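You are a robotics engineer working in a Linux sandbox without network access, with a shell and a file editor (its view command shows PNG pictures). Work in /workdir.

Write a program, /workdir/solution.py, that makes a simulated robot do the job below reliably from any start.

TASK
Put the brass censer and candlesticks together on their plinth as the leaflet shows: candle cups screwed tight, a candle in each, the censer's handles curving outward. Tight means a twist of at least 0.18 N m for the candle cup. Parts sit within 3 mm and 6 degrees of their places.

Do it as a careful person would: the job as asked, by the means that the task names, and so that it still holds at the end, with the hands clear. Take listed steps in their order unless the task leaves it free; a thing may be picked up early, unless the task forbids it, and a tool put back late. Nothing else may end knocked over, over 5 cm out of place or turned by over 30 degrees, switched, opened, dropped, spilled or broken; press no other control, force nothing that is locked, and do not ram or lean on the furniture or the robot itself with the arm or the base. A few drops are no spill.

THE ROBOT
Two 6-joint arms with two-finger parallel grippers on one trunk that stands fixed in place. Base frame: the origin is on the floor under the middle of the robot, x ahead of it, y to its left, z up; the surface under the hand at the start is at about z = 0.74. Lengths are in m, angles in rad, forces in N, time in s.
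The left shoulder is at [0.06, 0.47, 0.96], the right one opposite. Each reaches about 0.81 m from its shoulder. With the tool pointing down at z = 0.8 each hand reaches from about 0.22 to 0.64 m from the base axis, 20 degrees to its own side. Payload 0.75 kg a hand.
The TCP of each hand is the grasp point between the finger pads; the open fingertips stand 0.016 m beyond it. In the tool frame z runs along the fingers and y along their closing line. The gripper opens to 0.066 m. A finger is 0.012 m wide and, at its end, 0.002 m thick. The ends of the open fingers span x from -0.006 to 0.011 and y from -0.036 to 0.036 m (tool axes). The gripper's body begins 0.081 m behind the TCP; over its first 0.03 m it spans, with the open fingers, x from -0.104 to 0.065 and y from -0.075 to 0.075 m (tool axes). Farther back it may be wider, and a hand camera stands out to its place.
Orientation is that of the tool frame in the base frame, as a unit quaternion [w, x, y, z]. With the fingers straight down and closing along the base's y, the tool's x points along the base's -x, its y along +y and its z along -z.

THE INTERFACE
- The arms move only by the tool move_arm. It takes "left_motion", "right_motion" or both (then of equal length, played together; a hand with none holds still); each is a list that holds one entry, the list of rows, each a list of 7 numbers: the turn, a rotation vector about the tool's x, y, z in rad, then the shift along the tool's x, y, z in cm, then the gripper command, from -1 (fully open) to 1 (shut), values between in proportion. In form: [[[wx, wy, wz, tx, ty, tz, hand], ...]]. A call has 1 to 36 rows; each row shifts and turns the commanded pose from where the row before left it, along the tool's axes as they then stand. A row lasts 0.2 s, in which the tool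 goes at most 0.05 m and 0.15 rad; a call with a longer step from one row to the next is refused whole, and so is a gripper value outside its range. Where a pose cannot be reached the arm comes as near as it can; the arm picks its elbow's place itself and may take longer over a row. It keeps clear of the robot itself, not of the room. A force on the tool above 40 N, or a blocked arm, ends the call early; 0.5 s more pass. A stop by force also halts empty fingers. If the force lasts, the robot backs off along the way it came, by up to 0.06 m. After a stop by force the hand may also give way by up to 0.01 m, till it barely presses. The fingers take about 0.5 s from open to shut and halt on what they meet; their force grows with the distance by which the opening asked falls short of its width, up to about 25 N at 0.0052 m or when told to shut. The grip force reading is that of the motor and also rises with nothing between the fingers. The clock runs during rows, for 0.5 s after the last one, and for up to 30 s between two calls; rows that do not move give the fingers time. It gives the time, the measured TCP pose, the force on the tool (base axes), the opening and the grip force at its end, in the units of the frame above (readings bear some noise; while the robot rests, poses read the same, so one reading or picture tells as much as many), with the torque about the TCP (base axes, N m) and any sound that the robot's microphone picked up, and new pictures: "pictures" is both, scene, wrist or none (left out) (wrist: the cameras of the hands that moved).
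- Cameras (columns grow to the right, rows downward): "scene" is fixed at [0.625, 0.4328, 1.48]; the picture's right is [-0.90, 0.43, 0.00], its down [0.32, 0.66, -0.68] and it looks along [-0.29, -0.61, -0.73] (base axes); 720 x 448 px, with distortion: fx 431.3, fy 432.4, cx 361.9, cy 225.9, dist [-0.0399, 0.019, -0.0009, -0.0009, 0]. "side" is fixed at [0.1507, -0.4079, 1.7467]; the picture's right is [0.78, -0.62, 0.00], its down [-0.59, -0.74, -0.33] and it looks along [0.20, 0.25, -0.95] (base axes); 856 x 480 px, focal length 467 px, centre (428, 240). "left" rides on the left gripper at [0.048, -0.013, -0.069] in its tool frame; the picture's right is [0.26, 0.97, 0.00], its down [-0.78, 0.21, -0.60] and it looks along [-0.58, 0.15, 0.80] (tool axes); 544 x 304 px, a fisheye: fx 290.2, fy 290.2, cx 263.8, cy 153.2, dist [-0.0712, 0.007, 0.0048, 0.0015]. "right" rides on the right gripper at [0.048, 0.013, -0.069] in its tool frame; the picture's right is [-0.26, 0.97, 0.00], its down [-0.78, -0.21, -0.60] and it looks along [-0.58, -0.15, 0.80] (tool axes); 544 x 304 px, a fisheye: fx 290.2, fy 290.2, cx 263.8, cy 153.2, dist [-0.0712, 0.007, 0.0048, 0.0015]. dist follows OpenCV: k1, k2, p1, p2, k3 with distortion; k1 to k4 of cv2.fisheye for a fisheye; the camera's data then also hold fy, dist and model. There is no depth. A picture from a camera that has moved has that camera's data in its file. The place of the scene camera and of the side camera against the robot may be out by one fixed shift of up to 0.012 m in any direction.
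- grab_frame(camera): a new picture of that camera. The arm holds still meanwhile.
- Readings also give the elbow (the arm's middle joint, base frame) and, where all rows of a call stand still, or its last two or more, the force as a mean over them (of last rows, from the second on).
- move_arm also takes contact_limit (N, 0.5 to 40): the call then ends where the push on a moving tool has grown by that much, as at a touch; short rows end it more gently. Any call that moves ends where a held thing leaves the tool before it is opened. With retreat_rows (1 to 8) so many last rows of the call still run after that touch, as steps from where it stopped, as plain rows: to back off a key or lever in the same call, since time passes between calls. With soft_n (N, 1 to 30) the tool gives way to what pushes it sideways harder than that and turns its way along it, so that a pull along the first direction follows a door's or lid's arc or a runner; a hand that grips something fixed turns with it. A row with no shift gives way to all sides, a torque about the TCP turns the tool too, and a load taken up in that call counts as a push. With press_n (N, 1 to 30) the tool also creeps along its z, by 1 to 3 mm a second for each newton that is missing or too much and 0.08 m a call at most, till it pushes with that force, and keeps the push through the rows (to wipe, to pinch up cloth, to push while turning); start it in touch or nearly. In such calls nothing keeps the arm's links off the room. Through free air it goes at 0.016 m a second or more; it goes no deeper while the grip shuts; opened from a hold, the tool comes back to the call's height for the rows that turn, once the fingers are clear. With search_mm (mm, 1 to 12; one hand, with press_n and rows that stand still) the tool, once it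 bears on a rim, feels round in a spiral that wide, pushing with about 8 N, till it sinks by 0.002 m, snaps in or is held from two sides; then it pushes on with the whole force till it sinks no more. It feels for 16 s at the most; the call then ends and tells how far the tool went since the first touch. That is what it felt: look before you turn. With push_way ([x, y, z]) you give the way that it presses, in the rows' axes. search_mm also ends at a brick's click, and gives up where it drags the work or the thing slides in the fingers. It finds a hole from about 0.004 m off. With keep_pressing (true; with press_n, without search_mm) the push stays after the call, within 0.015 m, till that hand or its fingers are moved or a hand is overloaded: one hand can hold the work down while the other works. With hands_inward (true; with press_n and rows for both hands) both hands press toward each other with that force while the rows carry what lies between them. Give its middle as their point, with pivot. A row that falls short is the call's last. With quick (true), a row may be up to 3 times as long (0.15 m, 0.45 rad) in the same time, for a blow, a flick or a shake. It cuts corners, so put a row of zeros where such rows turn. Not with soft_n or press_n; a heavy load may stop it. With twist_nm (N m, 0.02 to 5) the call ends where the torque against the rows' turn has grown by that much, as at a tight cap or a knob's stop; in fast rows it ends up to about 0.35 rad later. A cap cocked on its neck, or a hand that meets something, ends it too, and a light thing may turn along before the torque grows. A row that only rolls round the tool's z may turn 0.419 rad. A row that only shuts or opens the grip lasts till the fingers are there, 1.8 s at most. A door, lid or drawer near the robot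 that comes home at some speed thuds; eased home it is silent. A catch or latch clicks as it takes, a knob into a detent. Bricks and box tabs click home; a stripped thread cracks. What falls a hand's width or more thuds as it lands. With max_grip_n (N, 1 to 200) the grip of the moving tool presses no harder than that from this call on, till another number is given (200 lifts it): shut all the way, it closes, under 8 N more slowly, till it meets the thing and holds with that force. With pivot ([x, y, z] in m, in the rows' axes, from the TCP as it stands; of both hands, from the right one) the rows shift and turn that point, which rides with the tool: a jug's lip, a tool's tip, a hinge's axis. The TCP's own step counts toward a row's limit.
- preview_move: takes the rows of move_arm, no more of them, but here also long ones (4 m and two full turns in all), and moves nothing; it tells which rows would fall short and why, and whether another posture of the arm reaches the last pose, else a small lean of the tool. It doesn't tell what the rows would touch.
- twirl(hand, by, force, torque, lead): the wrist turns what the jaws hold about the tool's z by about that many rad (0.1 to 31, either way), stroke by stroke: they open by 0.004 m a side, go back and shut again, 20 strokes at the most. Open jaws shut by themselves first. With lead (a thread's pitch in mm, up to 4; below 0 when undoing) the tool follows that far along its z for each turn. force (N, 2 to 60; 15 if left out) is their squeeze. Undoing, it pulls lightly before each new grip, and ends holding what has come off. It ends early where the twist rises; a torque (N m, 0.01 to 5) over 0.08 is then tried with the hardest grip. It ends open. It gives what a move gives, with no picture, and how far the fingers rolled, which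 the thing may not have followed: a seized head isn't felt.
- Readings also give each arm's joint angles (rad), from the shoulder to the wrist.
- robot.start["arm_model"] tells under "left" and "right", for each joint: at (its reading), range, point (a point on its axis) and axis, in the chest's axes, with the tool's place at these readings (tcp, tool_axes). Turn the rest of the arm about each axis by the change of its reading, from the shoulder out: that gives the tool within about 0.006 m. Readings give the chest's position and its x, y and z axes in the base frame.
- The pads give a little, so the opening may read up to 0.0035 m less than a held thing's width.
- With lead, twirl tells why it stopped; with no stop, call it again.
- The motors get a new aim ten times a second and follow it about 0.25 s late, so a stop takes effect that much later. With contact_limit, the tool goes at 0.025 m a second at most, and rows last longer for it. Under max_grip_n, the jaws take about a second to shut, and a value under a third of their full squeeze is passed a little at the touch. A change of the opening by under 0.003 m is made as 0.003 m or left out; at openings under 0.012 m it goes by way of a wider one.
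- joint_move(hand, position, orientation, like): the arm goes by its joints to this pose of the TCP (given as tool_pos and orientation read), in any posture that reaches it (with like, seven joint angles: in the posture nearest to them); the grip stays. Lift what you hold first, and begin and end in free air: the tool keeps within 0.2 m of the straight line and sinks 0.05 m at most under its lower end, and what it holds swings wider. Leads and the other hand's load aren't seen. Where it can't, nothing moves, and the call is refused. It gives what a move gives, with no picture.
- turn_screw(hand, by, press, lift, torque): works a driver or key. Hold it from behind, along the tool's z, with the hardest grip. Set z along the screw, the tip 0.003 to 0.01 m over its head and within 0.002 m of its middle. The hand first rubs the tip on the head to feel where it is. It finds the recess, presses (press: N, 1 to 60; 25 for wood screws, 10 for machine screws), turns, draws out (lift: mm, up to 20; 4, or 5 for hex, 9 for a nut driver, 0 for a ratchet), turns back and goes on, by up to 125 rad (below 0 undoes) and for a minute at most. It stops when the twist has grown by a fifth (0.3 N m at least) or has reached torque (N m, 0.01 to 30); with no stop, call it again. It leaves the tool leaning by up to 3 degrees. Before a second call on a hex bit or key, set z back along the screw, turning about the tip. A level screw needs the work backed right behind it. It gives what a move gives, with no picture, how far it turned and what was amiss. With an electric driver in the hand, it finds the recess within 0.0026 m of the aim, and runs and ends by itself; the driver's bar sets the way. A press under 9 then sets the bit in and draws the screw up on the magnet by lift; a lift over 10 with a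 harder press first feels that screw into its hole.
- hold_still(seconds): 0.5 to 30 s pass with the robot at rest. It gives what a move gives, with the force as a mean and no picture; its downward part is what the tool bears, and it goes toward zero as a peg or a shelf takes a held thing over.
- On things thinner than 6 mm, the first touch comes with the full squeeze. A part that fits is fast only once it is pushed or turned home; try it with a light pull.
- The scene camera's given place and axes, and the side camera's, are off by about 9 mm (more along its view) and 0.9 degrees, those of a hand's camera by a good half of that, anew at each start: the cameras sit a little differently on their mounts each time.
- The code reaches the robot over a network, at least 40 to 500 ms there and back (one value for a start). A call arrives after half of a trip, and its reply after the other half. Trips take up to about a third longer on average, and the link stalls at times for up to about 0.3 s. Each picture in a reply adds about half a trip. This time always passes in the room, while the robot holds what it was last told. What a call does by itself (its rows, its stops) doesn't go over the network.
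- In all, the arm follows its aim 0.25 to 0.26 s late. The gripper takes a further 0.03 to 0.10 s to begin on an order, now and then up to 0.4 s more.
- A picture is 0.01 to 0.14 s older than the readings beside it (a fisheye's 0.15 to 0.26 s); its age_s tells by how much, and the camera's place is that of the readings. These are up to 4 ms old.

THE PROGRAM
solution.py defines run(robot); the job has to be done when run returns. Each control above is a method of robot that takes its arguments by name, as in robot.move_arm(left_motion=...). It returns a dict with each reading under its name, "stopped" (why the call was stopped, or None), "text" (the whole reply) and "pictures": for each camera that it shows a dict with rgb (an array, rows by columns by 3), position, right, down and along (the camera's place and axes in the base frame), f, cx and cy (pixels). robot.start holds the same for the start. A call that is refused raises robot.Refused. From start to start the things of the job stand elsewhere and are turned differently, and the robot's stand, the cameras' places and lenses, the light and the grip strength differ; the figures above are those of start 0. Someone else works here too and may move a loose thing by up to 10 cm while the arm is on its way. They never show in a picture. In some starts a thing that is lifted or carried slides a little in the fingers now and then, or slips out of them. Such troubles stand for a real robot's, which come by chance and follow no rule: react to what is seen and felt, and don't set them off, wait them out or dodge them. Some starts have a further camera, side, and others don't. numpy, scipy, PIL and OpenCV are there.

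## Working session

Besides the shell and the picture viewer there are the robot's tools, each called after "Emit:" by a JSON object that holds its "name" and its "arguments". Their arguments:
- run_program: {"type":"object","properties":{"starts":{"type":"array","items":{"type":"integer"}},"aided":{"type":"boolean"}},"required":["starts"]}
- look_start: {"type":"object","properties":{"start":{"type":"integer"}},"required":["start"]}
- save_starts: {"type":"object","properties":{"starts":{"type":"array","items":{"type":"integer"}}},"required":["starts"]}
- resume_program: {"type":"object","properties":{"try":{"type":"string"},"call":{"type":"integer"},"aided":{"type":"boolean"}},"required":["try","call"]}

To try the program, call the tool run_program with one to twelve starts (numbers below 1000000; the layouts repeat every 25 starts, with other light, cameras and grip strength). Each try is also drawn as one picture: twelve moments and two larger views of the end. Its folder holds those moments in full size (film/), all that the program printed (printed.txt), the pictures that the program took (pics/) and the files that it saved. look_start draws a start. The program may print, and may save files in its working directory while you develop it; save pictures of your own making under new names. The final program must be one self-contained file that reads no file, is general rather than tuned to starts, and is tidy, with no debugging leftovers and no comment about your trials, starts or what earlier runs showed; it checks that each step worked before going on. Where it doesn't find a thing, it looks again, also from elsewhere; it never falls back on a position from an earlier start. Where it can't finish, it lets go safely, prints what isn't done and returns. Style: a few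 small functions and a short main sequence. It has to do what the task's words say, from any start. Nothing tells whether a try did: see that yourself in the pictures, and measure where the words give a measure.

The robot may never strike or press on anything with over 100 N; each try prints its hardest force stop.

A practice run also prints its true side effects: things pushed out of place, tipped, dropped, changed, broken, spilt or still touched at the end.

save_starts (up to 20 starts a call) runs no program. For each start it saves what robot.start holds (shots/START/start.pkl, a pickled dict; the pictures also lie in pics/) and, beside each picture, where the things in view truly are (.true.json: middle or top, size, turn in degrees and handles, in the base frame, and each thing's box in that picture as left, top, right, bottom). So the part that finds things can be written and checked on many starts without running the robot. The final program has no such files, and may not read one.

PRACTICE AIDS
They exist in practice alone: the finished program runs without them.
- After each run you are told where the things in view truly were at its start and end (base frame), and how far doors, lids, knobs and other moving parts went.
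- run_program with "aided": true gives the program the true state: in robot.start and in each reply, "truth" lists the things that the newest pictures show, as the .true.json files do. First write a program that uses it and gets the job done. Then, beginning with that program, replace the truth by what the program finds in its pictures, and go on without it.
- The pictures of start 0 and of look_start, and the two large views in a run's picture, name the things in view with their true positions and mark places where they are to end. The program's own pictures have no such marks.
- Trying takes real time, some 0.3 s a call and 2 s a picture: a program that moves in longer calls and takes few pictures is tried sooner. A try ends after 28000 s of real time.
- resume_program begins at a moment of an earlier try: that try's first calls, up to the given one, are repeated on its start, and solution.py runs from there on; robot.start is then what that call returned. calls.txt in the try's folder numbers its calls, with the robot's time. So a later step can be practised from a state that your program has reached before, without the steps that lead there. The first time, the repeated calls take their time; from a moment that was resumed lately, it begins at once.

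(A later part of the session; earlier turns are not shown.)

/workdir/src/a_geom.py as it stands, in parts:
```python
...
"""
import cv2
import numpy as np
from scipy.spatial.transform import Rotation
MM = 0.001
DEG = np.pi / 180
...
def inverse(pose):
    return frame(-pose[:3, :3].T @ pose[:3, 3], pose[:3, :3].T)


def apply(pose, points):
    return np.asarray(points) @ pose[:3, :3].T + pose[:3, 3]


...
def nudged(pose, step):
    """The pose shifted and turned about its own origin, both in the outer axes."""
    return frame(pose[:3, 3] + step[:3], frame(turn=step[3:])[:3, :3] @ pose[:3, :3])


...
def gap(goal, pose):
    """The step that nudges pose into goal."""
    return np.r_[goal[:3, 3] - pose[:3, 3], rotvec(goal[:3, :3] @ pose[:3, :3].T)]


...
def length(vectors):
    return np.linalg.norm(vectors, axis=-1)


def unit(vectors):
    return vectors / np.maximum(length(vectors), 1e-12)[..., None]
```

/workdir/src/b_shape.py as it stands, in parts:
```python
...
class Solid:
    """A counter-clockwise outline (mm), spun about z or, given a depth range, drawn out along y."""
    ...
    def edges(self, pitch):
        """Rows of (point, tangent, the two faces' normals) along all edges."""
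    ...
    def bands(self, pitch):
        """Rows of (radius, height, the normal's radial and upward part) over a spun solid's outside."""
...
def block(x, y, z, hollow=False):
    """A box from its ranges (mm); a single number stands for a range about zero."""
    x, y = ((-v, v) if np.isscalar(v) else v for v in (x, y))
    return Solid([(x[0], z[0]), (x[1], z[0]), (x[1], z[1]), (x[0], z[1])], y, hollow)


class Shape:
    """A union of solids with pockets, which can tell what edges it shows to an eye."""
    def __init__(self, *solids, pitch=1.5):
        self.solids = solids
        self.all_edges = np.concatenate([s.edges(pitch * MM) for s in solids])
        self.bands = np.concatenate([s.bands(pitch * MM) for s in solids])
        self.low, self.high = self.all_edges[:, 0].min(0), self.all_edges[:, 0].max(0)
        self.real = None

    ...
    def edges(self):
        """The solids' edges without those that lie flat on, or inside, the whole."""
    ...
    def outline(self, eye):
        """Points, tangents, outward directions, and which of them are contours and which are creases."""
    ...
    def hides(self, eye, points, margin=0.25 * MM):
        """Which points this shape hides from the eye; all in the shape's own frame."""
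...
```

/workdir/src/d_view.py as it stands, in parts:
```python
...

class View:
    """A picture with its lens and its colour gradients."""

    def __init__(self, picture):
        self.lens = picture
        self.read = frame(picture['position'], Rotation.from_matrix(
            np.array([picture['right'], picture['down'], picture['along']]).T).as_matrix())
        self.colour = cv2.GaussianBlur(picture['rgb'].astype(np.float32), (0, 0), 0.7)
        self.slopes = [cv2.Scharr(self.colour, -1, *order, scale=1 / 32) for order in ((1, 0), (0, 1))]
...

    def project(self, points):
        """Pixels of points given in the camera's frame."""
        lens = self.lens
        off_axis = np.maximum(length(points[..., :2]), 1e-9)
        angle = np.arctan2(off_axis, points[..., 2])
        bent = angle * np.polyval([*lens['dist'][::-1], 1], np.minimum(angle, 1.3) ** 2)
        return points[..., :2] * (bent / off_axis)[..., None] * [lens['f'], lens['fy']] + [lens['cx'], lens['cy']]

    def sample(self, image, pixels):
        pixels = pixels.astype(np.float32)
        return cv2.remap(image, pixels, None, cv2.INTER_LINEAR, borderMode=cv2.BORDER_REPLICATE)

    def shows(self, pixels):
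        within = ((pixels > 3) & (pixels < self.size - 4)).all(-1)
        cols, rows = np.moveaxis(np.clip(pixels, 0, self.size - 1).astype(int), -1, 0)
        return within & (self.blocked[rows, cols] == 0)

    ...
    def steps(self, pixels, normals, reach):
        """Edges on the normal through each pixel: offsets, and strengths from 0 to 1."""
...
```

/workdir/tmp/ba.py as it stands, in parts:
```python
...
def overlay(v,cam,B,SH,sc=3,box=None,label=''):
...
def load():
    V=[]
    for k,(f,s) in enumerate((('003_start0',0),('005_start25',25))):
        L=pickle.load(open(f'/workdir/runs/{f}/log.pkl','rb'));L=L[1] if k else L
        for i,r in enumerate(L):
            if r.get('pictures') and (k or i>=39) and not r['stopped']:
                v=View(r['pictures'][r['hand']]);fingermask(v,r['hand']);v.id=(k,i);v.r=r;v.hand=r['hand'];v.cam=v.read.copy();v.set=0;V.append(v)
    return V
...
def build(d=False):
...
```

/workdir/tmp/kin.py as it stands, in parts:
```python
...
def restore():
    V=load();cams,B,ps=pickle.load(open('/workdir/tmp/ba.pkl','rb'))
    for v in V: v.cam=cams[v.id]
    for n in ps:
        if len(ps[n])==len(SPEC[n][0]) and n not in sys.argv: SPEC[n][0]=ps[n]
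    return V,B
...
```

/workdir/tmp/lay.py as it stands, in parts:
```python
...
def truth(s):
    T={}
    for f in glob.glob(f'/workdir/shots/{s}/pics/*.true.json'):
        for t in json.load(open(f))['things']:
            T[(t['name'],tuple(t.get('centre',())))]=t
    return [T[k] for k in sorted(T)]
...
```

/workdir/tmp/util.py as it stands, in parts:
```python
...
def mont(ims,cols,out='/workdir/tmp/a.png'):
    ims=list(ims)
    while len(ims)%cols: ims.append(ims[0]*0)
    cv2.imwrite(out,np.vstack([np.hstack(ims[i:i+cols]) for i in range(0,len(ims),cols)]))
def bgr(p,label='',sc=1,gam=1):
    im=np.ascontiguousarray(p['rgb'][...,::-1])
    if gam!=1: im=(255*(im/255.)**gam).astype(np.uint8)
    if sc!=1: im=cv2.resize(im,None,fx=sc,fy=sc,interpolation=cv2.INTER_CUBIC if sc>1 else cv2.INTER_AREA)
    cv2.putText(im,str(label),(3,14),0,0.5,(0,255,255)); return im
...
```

View /workdir/start0/pics/000_scene.png

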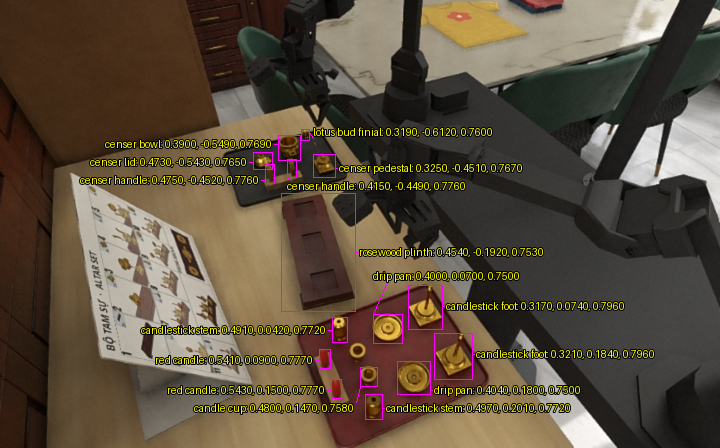

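View /workdir/start0/pics/000_side.png

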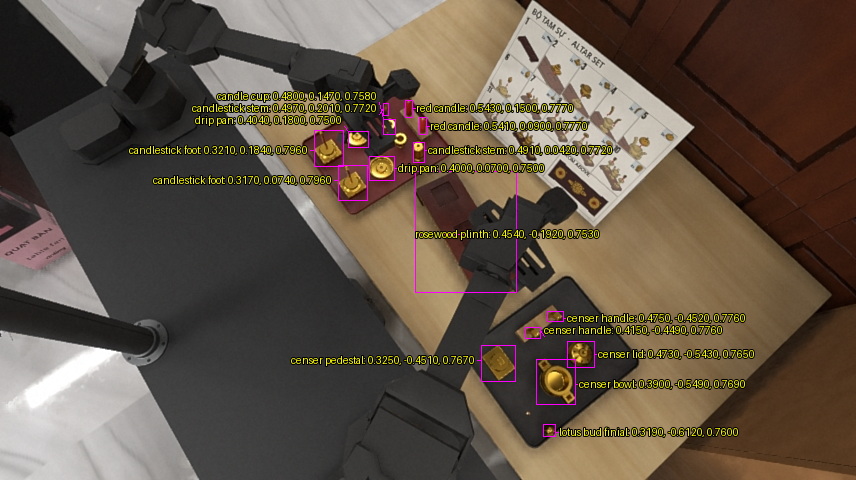

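```bash
cd /workdir/tmp; cat > t.py <<'E'
from kin import *
V,B=restore();SH,_=build()
print([v.id for v in V])
mont([overlay(v,v.cam,B,SH,1.25,label=v.id) for v in V if v.id in[(0,43),(0,46),(0,53),(0,56),(1,6),(1,21),(1,30),(1,35),(1,33)]],3)
for t in truth(0): print(t)
E
python t.py
```

```text
[(0, 39), (0, 40), (0, 41), (0, 42), (0, 43), (0, 44), (0, 45), (0, 46), (0, 47), (0, 48), (0, 49), (0, 50), (0, 51), (0, 52), (0, 53), (0, 54), (0, 55), (0, 56), (0, 57), (0, 58), (0, 59), (0, 60), (0, 61), (0, 62), (0, 64), (0, 65), (0, 66), (0, 67), (0, 68), (0, 69), (0, 70), (0, 71), (0, 72), (0, 73), (0, 74), (0, 75), (1, 0), (1, 1), (1, 2), (1, 3), (1, 4), (1, 5), (1, 6), (1, 7), (1, 8), (1, 9), (1, 10), (1, 11), (1, 12), (1, 13), (1, 14), (1, 15), (1, 16), (1, 17), (1, 18), (1, 19), (1, 20), (1, 21), (1, 22), (1, 23), (1, 24), (1, 25), (1, 26), (1, 27), (1, 28), (1, 29), (1, 30), (1, 31), (1, 32), (1, 33), (1, 34), (1, 35), (1, 36), (1, 37), (1, 38), (1, 39), (1, 40), (1, 41), (1, 42), (1, 43)]
{'name': 'candle cup', 'centre': [0.48, 0.147, 0.758], 'size': [0.026, 0.026, 0.029], 'yaw': -92.0, 'tilt': 0, 'foot_top_z': [0.744, 0.773], 'box': [310, 138, 335, 170]}
{'name': 'candlestick foot', 'centre': [0.317, 0.074, 0.796], 'size': [0.05, 0.05, 0.104], 'yaw': -92.0, 'tilt': 0, 'foot_top_z': [0.744, 0.848], 'box': [267, -31, 338, 32]}
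{'name': 'candlestick foot', 'centre': [0.321, 0.184, 0.796], 'size': [0.05, 0.05, 0.104], 'yaw': -92.0, 'tilt': 0, 'foot_top_z': [0.744, 0.848], 'box': [360, 4, 448, 72]}
{'name': 'candlestick stem', 'centre': [0.491, 0.042, 0.772], 'size': [0.028, 0.028, 0.056], 'yaw': -92.0, 'tilt': 0, 'foot_top_z': [0.744, 0.8], 'box': [219, 131, 245, 177]}
{'name': 'candlestick stem', 'centre': [0.497, 0.201, 0.772], 'size': [0.028, 0.028, 0.056], 'yaw': -92.0, 'tilt': 0, 'foot_top_z': [0.744, 0.8], 'box': [342, 156, 360, 197]}
{'name': 'censer bowl', 'centre': [0.39, -0.549, 0.769], 'size': [0.094, 0.06, 0.05], 'yaw': -93.0, 'tilt': 0, 'foot_top_z': [0.744, 0.794]}
{'name': 'censer handle', 'centre': [0.415, -0.449, 0.776], 'size': [0.023, 0.012, 0.059], 'yaw': -93.0, 'tilt': 2, 'foot_top_z': [0.746, 0.806]}
{'name': 'censer handle', 'centre': [0.475, -0.452, 0.776], 'size': [0.023, 0.012, 0.059], 'yaw': -93.0, 'tilt': 2, 'foot_top_z': [0.746, 0.806]}
{'name': 'censer lid', 'centre': [0.473, -0.543, 0.765], 'size': [0.053, 0.053, 0.042], 'yaw': -48.0, 'tilt': 0, 'foot_top_z': [0.744, 0.786]}
{'name': 'censer pedestal', 'centre': [0.325, -0.451, 0.767], 'size': [0.058, 0.044, 0.046], 'yaw': -93.0, 'tilt': 0, 'foot_top_z': [0.744, 0.79]}
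{'name': 'drip pan', 'centre': [0.4, 0.07, 0.75], 'size': [0.058, 0.058, 0.012], 'yaw': -92.0, 'tilt': 0, 'foot_top_z': [0.744, 0.756], 'box': [246, 47, 306, 102]}
{'name': 'drip pan', 'centre': [0.404, 0.18, 0.75], 'size': [0.058, 0.058, 0.012], 'yaw': -92.0, 'tilt': 0, 'foot_top_z': [0.744, 0.756], 'box': [340, 74, 391, 125]}
{'name': 'lotus bud finial', 'centre': [0.319, -0.612, 0.76], 'size': [0.021, 0.021, 0.032], 'yaw': 78.0, 'tilt': 0, 'foot_top_z': [0.744, 0.776]}
{'name': 'red candle', 'centre': [0.541, 0.09, 0.777], 'size': [0.016, 0.016, 0.06], 'yaw': -92.0, 'tilt': 0, 'foot_top_z': [0.747, 0.807], 'box': [256, 179, 272, 217]}
{'name': 'red candle', 'centre': [0.543, 0.15, 0.777], 'size': [0.016, 0.016, 0.06], 'yaw': -92.0, 'tilt': 0, 'foot_top_z': [0.747, 0.807], 'box': [300, 187, 319, 223]}
{'name': 'rosewood plinth', 'centre': [0.454, -0.192, 0.753], 'size': [0.314, 0.112, 0.026], 'yaw': -100.0, 'tilt': 0, 'foot_top_z': [0.74, 0.766], 'box': [-37, -38, 192, 136]}
```

View /workdir/tmp/a.png

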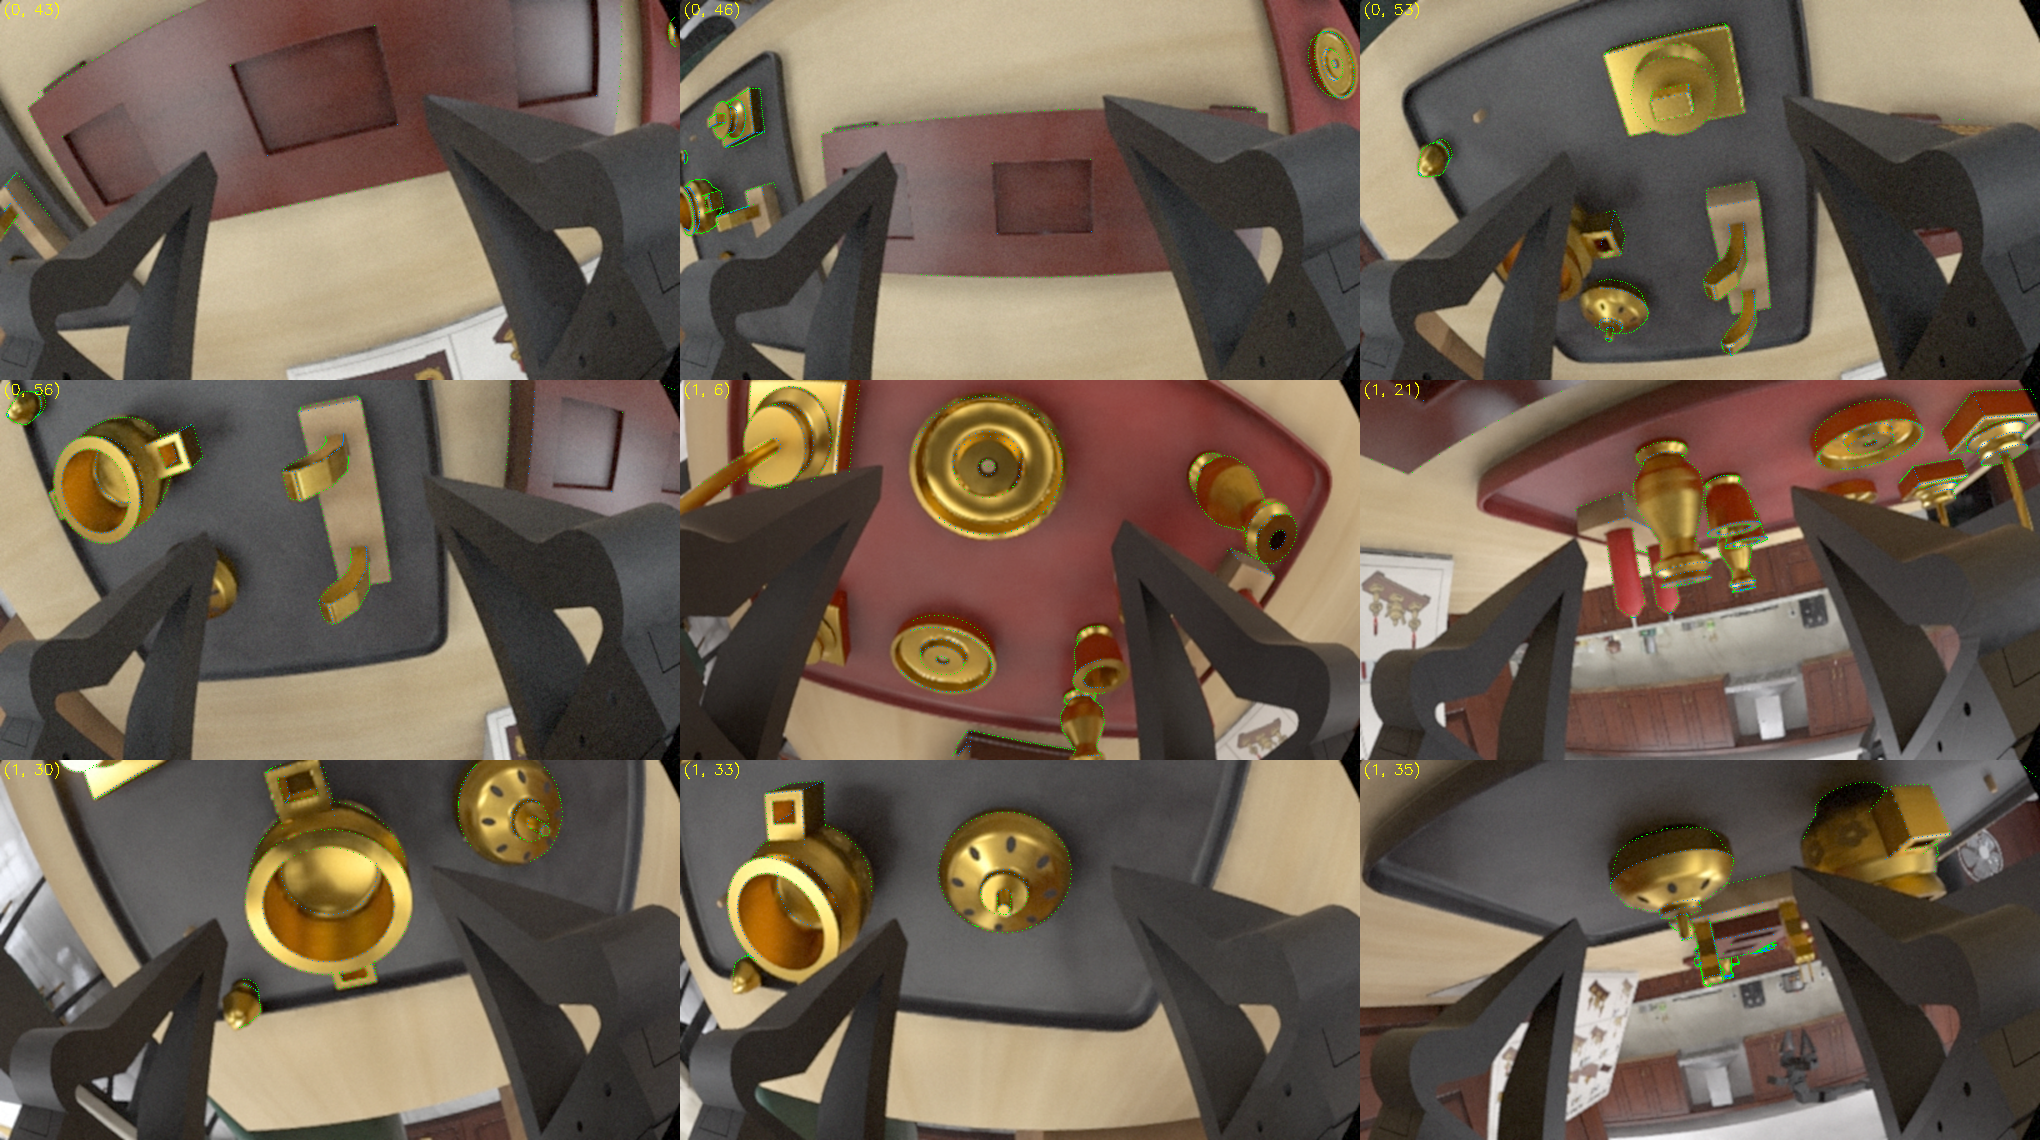

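```bash
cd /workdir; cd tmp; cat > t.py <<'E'
from ba import *
def maps(colour):
    r, g, b = np.moveaxis(colour + 4, -1, 0)
    warm, yellow = np.log(r / g), np.log(g / b)
    ramp = lambda v, a, b: np.clip((v - a) / (b - a), 0, 1)
    brass = np.maximum(ramp(yellow, .55, .75), ramp(g, 238, 252))
    wax = ramp(warm, .85, 1.15) * ramp(yellow, .7, .5)
    wood = ramp(yellow, .12, .25) * ramp(yellow, .7, .55) * ramp(warm, .5, .35)
    rosewood = ramp(yellow, .28, .18) * ramp(warm, .03, .15)
    return brass[...,None]*[0,255,255]+wax[...,None]*[255,0,255]+wood[...,None]*[0,120,0]+rosewood[...,None]*[0,0,120]
ims=[]
for s,h in [(1,'left'),(3,'right'),(5,'left'),(8,'right'),(11,'left'),(13,'right'),(17,'left'),(22,'right'),(27,'left'),(31,'right'),(33,'left'),(38,'right')]:
    S=pickle.load(open(f'/workdir/shots/{s}/start.pkl','rb'));v=View(S['pictures'][h])
    ims+=[bgr(v.lens,(s,h),.85),cv2.resize(np.clip(maps(v.colour),0,255).astype(np.uint8),None,fx=.85,fy=.85)]
mont(ims,4)
print(S.keys(),S['pictures'][h].keys(),S['arm_model'][h])
E
python t.py
```

```text
dict_keys(['stopped', 'text', 'clock', 'left_tool_pos', 'left_orientation', 'left_contact_force', 'left_moment', 'left_gripper_width', 'left_finger_force', 'left_joint angles', 'left_elbow', 'right_tool_pos', 'right_orientation', 'right_contact_force', 'right_moment', 'right_gripper_width', 'right_finger_force', 'right_joint angles', 'right_elbow', 'chest position', 'chest axes', 'pictures', 'arm_model']) dict_keys(['position', 'right', 'down', 'along', 'f', 'cx', 'cy', 'fy', 'dist', 'model', 'age_s', 'rgb']) {'at': [0.53006, -0.04189, 0.0, 1.69733, 0.00192, 1.49749, 0.52761], 'range': [[-3.05433, 3.05433], [-1.81514, 1.22173], [0.0, 0.0], [0.03491, 3.10669], [-3.05433, 3.05433], [-1.8326, 2.19911], [-3.05433, 3.05433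]], 'point': [[0.06, -0.47, -0.048], [0.06, -0.47, 0.0], [0.06, -0.47, 0.0], [0.1005, -0.4463, 0.3022], [0.2724, -0.3455, 0.2853], [0.3584, -0.2952, 0.2769], [0.3573, -0.2956, 0.1722]], 'axis': [[0.0, 0.0, 1.0], [-0.5056, 0.8628, 0.0], [0.0, 0.0, 0.0], [-0.5056, 0.8628, 0.0], [0.8597, 0.5037, -0.0845], [-0.5054, 0.8629, 0.0018], [-0.0107, -0.0042, -0.9999]], 'slides': [False, False, False, False, False, False, False], 'tcp': [0.3563, -0.296, 0.0772], 'tool_axes': [[-1.0, -0.0015, 0.0099], [-0.0015, 1.0, -0.0041], [-0.0099, -0.0042, -0.9999]]}
```

View /workdir/tmp/a.png

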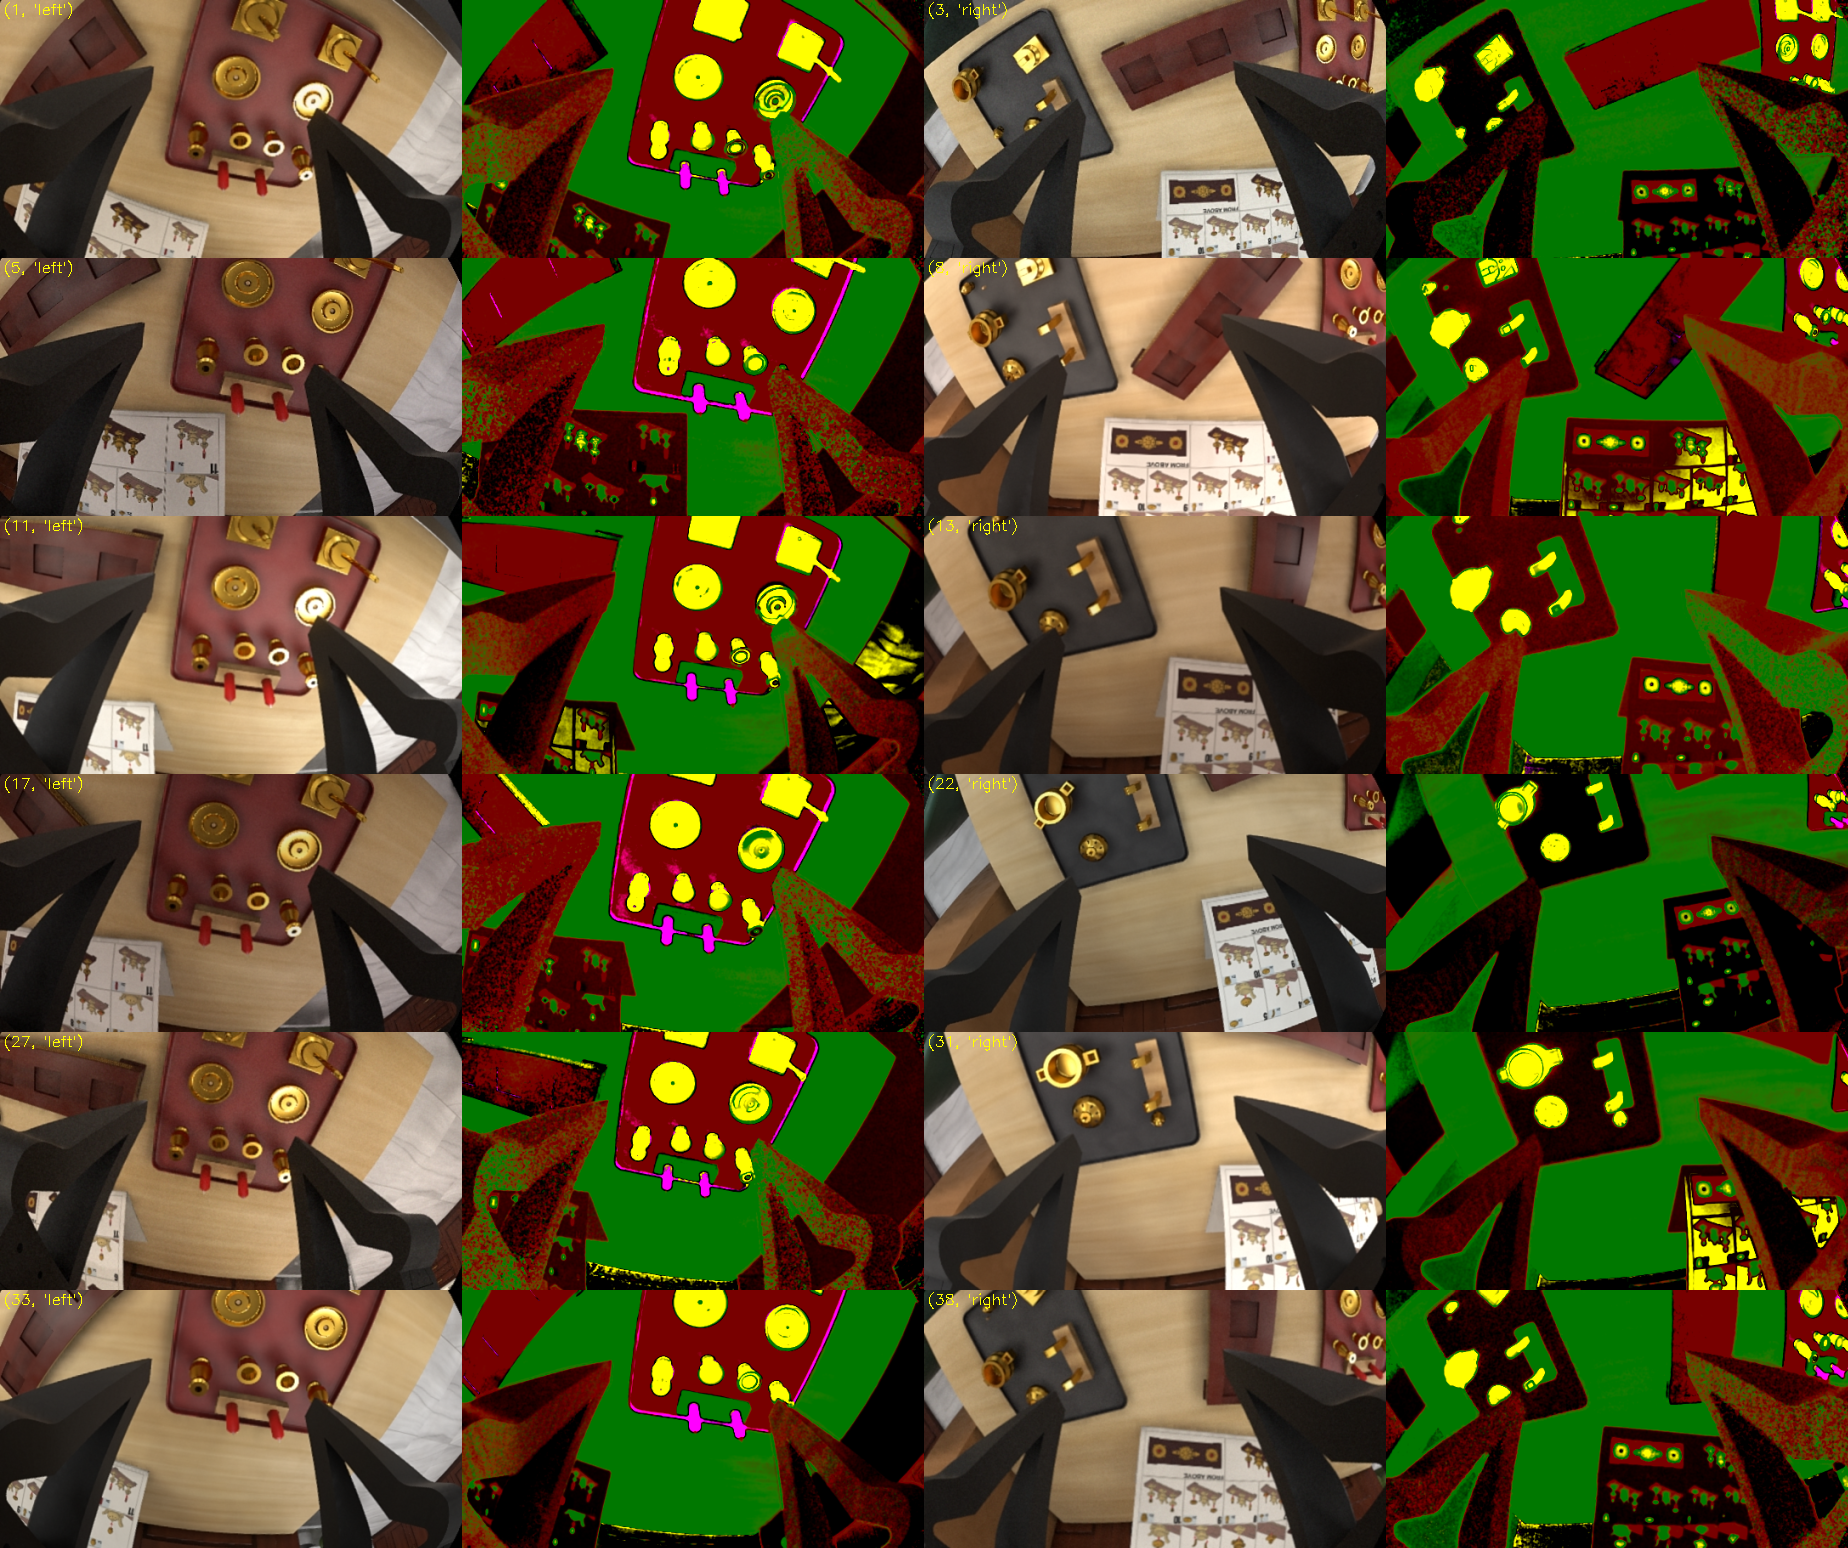

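```bash
cd /workdir; python - <<'E'
s=open('src/d_view.py').read()
a=s.index('class View'); b=s.index('    def project')
s=s[:a]+'''def ramp(value, zero, one):
    return np.clip((value - zero) / (one - zero), 0, 1)


def matter_maps(colour):
    """For each material, how much each pixel looks like it."""
    red, green, blue = np.moveaxis(colour + 4, -1, 0)
    warm, yellow = np.log(red / green), np.log(green / blue)
    brass = np.maximum(ramp(yellow, 0.55, 0.75), ramp(green, 238, 252))
    wood = ramp(yellow, 0.12, 0.25) * ramp(warm, 0.55, 0.4)
    return dict(brass=cv2.morphologyEx(brass, cv2.MORPH_CLOSE, np.ones((3, 3))),
                wax=ramp(warm, 0.85, 1.15) * ramp(yellow, 0.7, 0.5),
                wood=wood * ramp(yellow, 0.75, 0.6),
                rosewood=1 - wood,
                cloth=ramp(warm, 0.2, 0.35) * ramp(yellow, 0.28, 0.2))


class View:
    """A picture with its lens, its colour gradients and the camera's pose as far as it is known."""

    def __init__(self, picture, pose):
        self.lens, self.pose = picture, pose
        self.colour = cv2.GaussianBlur(picture['rgb'].astype(np.float32), (0, 0), 0.7)
        self.slopes = [cv2.Scharr(self.colour, -1, *order, scale=1 / 32) for order in ((1, 0), (0, 1))]
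        self.matter = matter_maps(self.colour)
        self.size = np.array(self.colour.shape[1::-1])
        self.blocked = np.zeros(self.colour.shape[:2], np.uint8)

    @property
    def eye(self):
        return self.pose[:3, 3]

    def project(self, points):
        """The pixels at which points show."""
        lens = self.lens
        points = (points - self.eye) @ self.pose[:3, :3]
        off_axis = np.maximum(length(points[..., :2]), 1e-9)
        angle = np.arctan2(off_axis, points[..., 2])
        bent = angle * np.polyval([*lens['dist'][::-1], 1], np.minimum(angle, 1.3) ** 2)
        return points[..., :2] * (bent / off_axis)[..., None] * [lens['f'], lens['fy']] + [lens['cx'], lens['cy']]

'''+s[s.index('    def sample'):]
open('src/d_view.py','w').write(s)
E
cp src/d_view.py /tmp/d_view_new.py
cat > src/c_parts.py <<'E'
# ---------------------------------------------------------------- the parts (mm, z up from the underside)

def spun(*profile, bore=0):
    """A turned solid from its (radius, height) profile, going up the outside."""
    return Solid([(bore, profile[0][1]), *profile, (bore, profile[-1][1])])


@dataclass(eq=False)
class Kind:
    name: str
    shape: Shape
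    period: float = 0       # the least turn that leaves it the same; 0 for a round thing
    matter: str = 'brass'
    grip: float = 0         # the height at which the fingers take it
    width: float = 0        # its width there


PLINTH = Kind('plinth', Shape(
    block(155.5, 52, (6, 26)), block((-155, -123), 55.5, (0, 16)), block((123, 155), 55.5, (0, 16)),
    block(29.5, 22.5, (21, 26), hollow=True),
    block((-137.5, -87), 25.3, (21, 26), hollow=True), block((87, 137.5), 25.3, (21, 26), hollow=True),
    pitch=4), np.pi, 'rosewood')
PEDESTAL = Kind('pedestal', Shape(
    block(28.5, 21.5, (0, 14.5)), spun((21, 14.5), (20, 16.5), (13, 22), (13, 28), (17.3, 33.8)),
    block(7.3, 4.3, (33.8, 45.7)), pitch=2), np.pi, grip=42, width=8.6)
BOWL = Kind('bowl', Shape(
    spun((16.6, 0), (18, 3.5), (27.5, 13.7), (29.5, 23), (29.5, 31.3), (24.2, 40.8), (26.9, 49.5),
         (21, 49.5), (21, 15)),
    block((-46.5, -25), 8.8, (17.6, 35)), block((25, 46.5), 8.8, (17.6, 35)),
    block((-43.2, -34.3), 5.3, (21, 35), hollow=True), block((34.3, 43.2), 5.3, (21, 35), hollow=True),
    pitch=2), np.pi, grip=33, width=59)
HANDLE = Kind('handle', Shape(Solid(
    [(-4, 0), (4, 0), (3.5, 22.5), (5.2, 34.7), (12.9, 43.3), (18.7, 53), (13.9, 57.8), (3, 49.9), (-3.5, 34.8),
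     (-4, 22.5)], (-5.6, 5.6))), 2 * np.pi, grip=42, width=11.5)
LID = Kind('lid', Shape(
    spun((18, 0), (18, 6), (26.2, 6), (26.2, 13.8), (21.7, 20.9), (8.5, 27.2), (8.3, 30), (2.3, 30), (2.3, 41.5)),
    pitch=2), grip=17, width=52.5)
FINIAL = Kind('finial', Shape(
    spun((7.8, 0), (7.5, 2), (5.5, 4), (8.5, 7.5), (10.7, 13.8), (6.7, 22), (1.1, 30.5))), grip=19, width=21)
FOOT = Kind('candlestick foot', Shape(
    block(24.6, 24.6, (0, 14.2)), spun((22, 14.2), (21.9, 16.6), (15.9, 19.9), (16.5, 26.8), (3, 26.8), (3, 103.5)),
    pitch=2), np.pi / 2, grip=92, width=6)
STEM = Kind('stem', Shape(
    spun((9.5, 0), (10.5, 1.7), (8.1, 5.1), (13.7, 14.3), (13.9, 19.1), (13.2, 24.2), (6.3, 40.7), (8.4, 46.7),
         (10.6, 50.6), (7.5, 53), (9.5, 56), bore=3.6)), grip=25, width=27.8)
PAN = Kind('drip pan', Shape(
    spun((10, 0), (26.5, 1), (28.3, 11.9), (26, 11.9), (25.6, 5.8), (12.2, 5.8), (12, 10.3), bore=3.4),
    pitch=2.5), grip=18, width=57)
CUP = Kind('candle cup', Shape(
    spun((9, 0), (9.5, 1.4), (8.1, 3), (11.7, 9.4), (12.6, 24.2), (14, 28.7), (9, 28.7), (9, 12.5))),
    grip=29, width=26.5)
CANDLE = Kind('candle', Shape(spun((8, 0), (8, 53.5), (3, 60)), pitch=2), matter='wax', grip=50, width=16)
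HANDLE_RACK = Kind('handle rack', Shape(block(13.9, 49.6, (0, 17.4)), pitch=3), np.pi, 'wood')
CANDLE_RACK = Kind('candle rack', Shape(block(15, 50, (0, 14.3)), pitch=3), np.pi, 'wood')

TABLE, TRAY = 0.740, 0.744


E
cat > src/e_fit.py <<'E'
# ---------------------------------------------------------------- fitting a shape to a picture

def spread_of(shift, turn):
    """A pose's covariance from its deviations in mm and degrees, one for all three axes or one each."""
    return np.diag(np.r_[np.ones(3) * shift * MM, np.ones(3) * turn * DEG] ** 2)


def lever(points):
    """How points, given from a centre, move with a nudge about that centre."""
    turning = np.swapaxes(np.cross(np.eye(3), points[..., None, :]), -1, -2)
    return np.concatenate([np.broadcast_to(np.eye(3), turning.shape), turning], -1)


def hidden(eye, points, bodies):
    """Which points the bodies hide from the eye."""
    result = np.zeros(len(points), bool)
    for body in bodies:
        local = inverse(body.pose)
        result[~result] = body.kind.shape.hides(apply(local, eye), apply(local, points[~result]))
    return result


class Trace:
    """The edges that a thing should show in a view, and how their pixels move when it is nudged."""

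    def __init__(self, view, kind, pose, others, most=240):
        self.view, self.kind, shape = view, kind, kind.shape
        eye = apply(inverse(pose), view.eye)
        point, tangent, outward, contour, crease = shape.outline(eye)
        keep = np.flatnonzero((contour | crease) & view.shows(view.project(apply(pose, point))))
        stride = 1 + len(keep) // (2 * most)
        keep = keep[::stride]
        keep = keep[~shape.hides(eye, point[keep])]
        keep = keep[~hidden(view.eye, apply(pose, point[keep]), others)]
        beyond = point[keep] + 1.5 * MM * unit(outward[keep])
        self.rim = contour[keep] & ~shape.hides(eye, beyond + 0.1 * unit(beyond - eye))
        self.weight = np.where(contour[keep], 1, 0.5)
        points = apply(pose, point[keep])
        self.pixels = view.project(points)
        slopes = np.stack([view.project(points + 1e-5 * axis) - self.pixels for axis in np.eye(3)], -1) / 1e-5
        along, out = (np.einsum('nij,nj->ni', slopes, v[keep] @ pose[:3, :3].T) for v in (tangent, outward))
        self.normals = unit(along)[:, ::-1] * [1, -1]
        self.normals *= np.where((self.normals * out).sum(1) < 0, -1, 1)[:, None]
        self.motion = slopes @ lever(points - pose[:3, 3])
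        self.across = np.einsum('ni,nij->nj', self.normals, self.motion)
        self.extent = (length(along) * shape.pitch * stride)[self.rim].sum()

    def border(self, pixels, normals, margin):
        """How much the thing's material lies inside the pixels and not outside."""
        inside, outside = (self.view.sample(self.view.matter[self.kind.matter], pixels + side * margin * normals)
                           for side in (-1, 1))
        return inside * (1 - outside)

    def rate(self, nudges, margin):
        """How well the rim lies on the picture after each nudge."""
        some = np.flatnonzero(self.rim)[::1 + self.rim.sum() // 70]
        pixels = self.pixels[some] + np.einsum('nij,kj->kni', self.motion[some], nudges)
        contrast = self.view.contrast(pixels, self.normals[some])
        return (self.border(pixels, self.normals[some], margin) + 0.5 * contrast / (contrast + 10)).mean(1)

    def doubt(self, spread):
        """How far the edges may be off, in pixels."""
        return np.sqrt(((self.across @ spread) * self.across).sum(1).mean())

    def seek(self, spread):
        """The best of many nudges within the spread, drawn ever closer round the best so far."""
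        values, vectors = np.linalg.eigh(spread)
        root, best, scale = vectors * np.sqrt(np.maximum(values, 0)), np.zeros(6), 1.3
        draws, doubt = np.random.default_rng(0), self.doubt(spread)
        while scale * doubt > 1:
            tries = np.vstack([best, best + scale * draws.normal(size=(700, 6))])
            margin = np.clip(0.5 * scale * doubt, 2, max(2, self.extent / 40))
            best = tries[np.argmax(self.rate(tries @ root.T, margin) - 0.004 * (tries ** 2).sum(1))]
            scale /= 2.2
        return root @ best

    def settle(self, spread, offset, blurs):
        """Draws the edges onto the picture's; offset is how far the pose is already from the expected one.

        Gives the further nudge, what the picture tells about it (matrix and vector) and the share of the
        edges that were met. A seventh unknown takes up a rim that shows a little too wide or too narrow.
        """
        found, strength = self.view.steps(self.pixels, self.normals, max(3, round(2.5 * blurs[0])))
        pixels = self.pixels[:, None] + found[..., None] * self.normals[:, None]
        border = self.border(pixels, self.normals[:, None], 2)
        strength = strength * np.where(self.rim[:, None], 0.4 + 0.6 * border, 0.7)
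        design, nudge = np.c_[self.across, self.rim], np.zeros(7)
        for blur in blurs:
            pull = strength * np.exp(-0.5 * ((found - (design @ nudge)[:, None]) / blur) ** 2)
            met = pull.sum(1) / (pull.sum(1) + 0.1)
            weighted = design.T * met * self.weight / max(1, len(met) / 80) / (0.5 * blur) ** 2
            matrix = weighted @ design + np.diag([0] * 6 + [1 / 0.4 ** 2])
            vector = weighted @ ((pull * found).sum(1) / (pull.sum(1) + 1e-9))
            link = matrix[:6, 6] / matrix[6, 6]
            info, told = matrix[:6, :6] - np.outer(link, matrix[6, :6]), vector[:6] - link * vector[6]
            told = told + info @ offset
            nudge[:6] = spread @ np.linalg.solve(np.eye(6) + info @ spread, told) - offset
            nudge[6] = (vector[6] - matrix[6, :6] @ nudge[:6]) / matrix[6, 6]
        return nudge[:6], info, told, np.average(met, weights=self.weight * (1 + self.rim))


@dataclass
class Fit:
    pose: np.ndarray
    info: np.ndarray
    told: np.ndarray
    met: float          # the share of the edges that were met
    border: float       # the share of the rim at which the material ends
    extent: float       # the rim's length in pixels


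def fit(view, kind, expected, spread, others):
    """Fits a thing near its expected pose; None where too little of it would show."""
    pose = expected
    for stage in ('seek', (3, 3, 2.5, 2, 2, 1.5), (1.5, 1.5, 1.2, 1, 1, 1)):
        trace = Trace(view, kind, pose, others)
        if trace.rim.sum() < 10 or trace.extent < 40:
            return None
        if stage == 'seek':
            nudge = trace.seek(spread) if trace.doubt(spread) > 1.5 else np.zeros(6)
        else:
            nudge, info, told, met = trace.settle(spread, gap(pose, expected), stage)
        pose = nudged(pose, nudge)
    border = trace.border((trace.pixels + trace.motion @ nudge)[None], trace.normals, 2.5)[0, trace.rim].mean()
    return Fit(pose, info, told, met, border, trace.extent)


E
python - <<'E'
s=open('/workdir/src/b_shape.py').read()
s=s.replace("        self.solids = solids\n","        self.solids, self.pitch = solids, pitch * MM\n").replace("s.edges(pitch * MM)","s.edges(self.pitch)").replace("s.bands(pitch * MM)","s.bands(self.pitch)")
open('/workdir/src/b_shape.py','w').write(s)
s=open('/workdir/src/a_geom.py').read()
s=s.replace('import cv2\n','from dataclasses import dataclass\n\nimport cv2\n')
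open('/workdir/src/a_geom.py','w').write(s)
E
```

```text
(no output)
```

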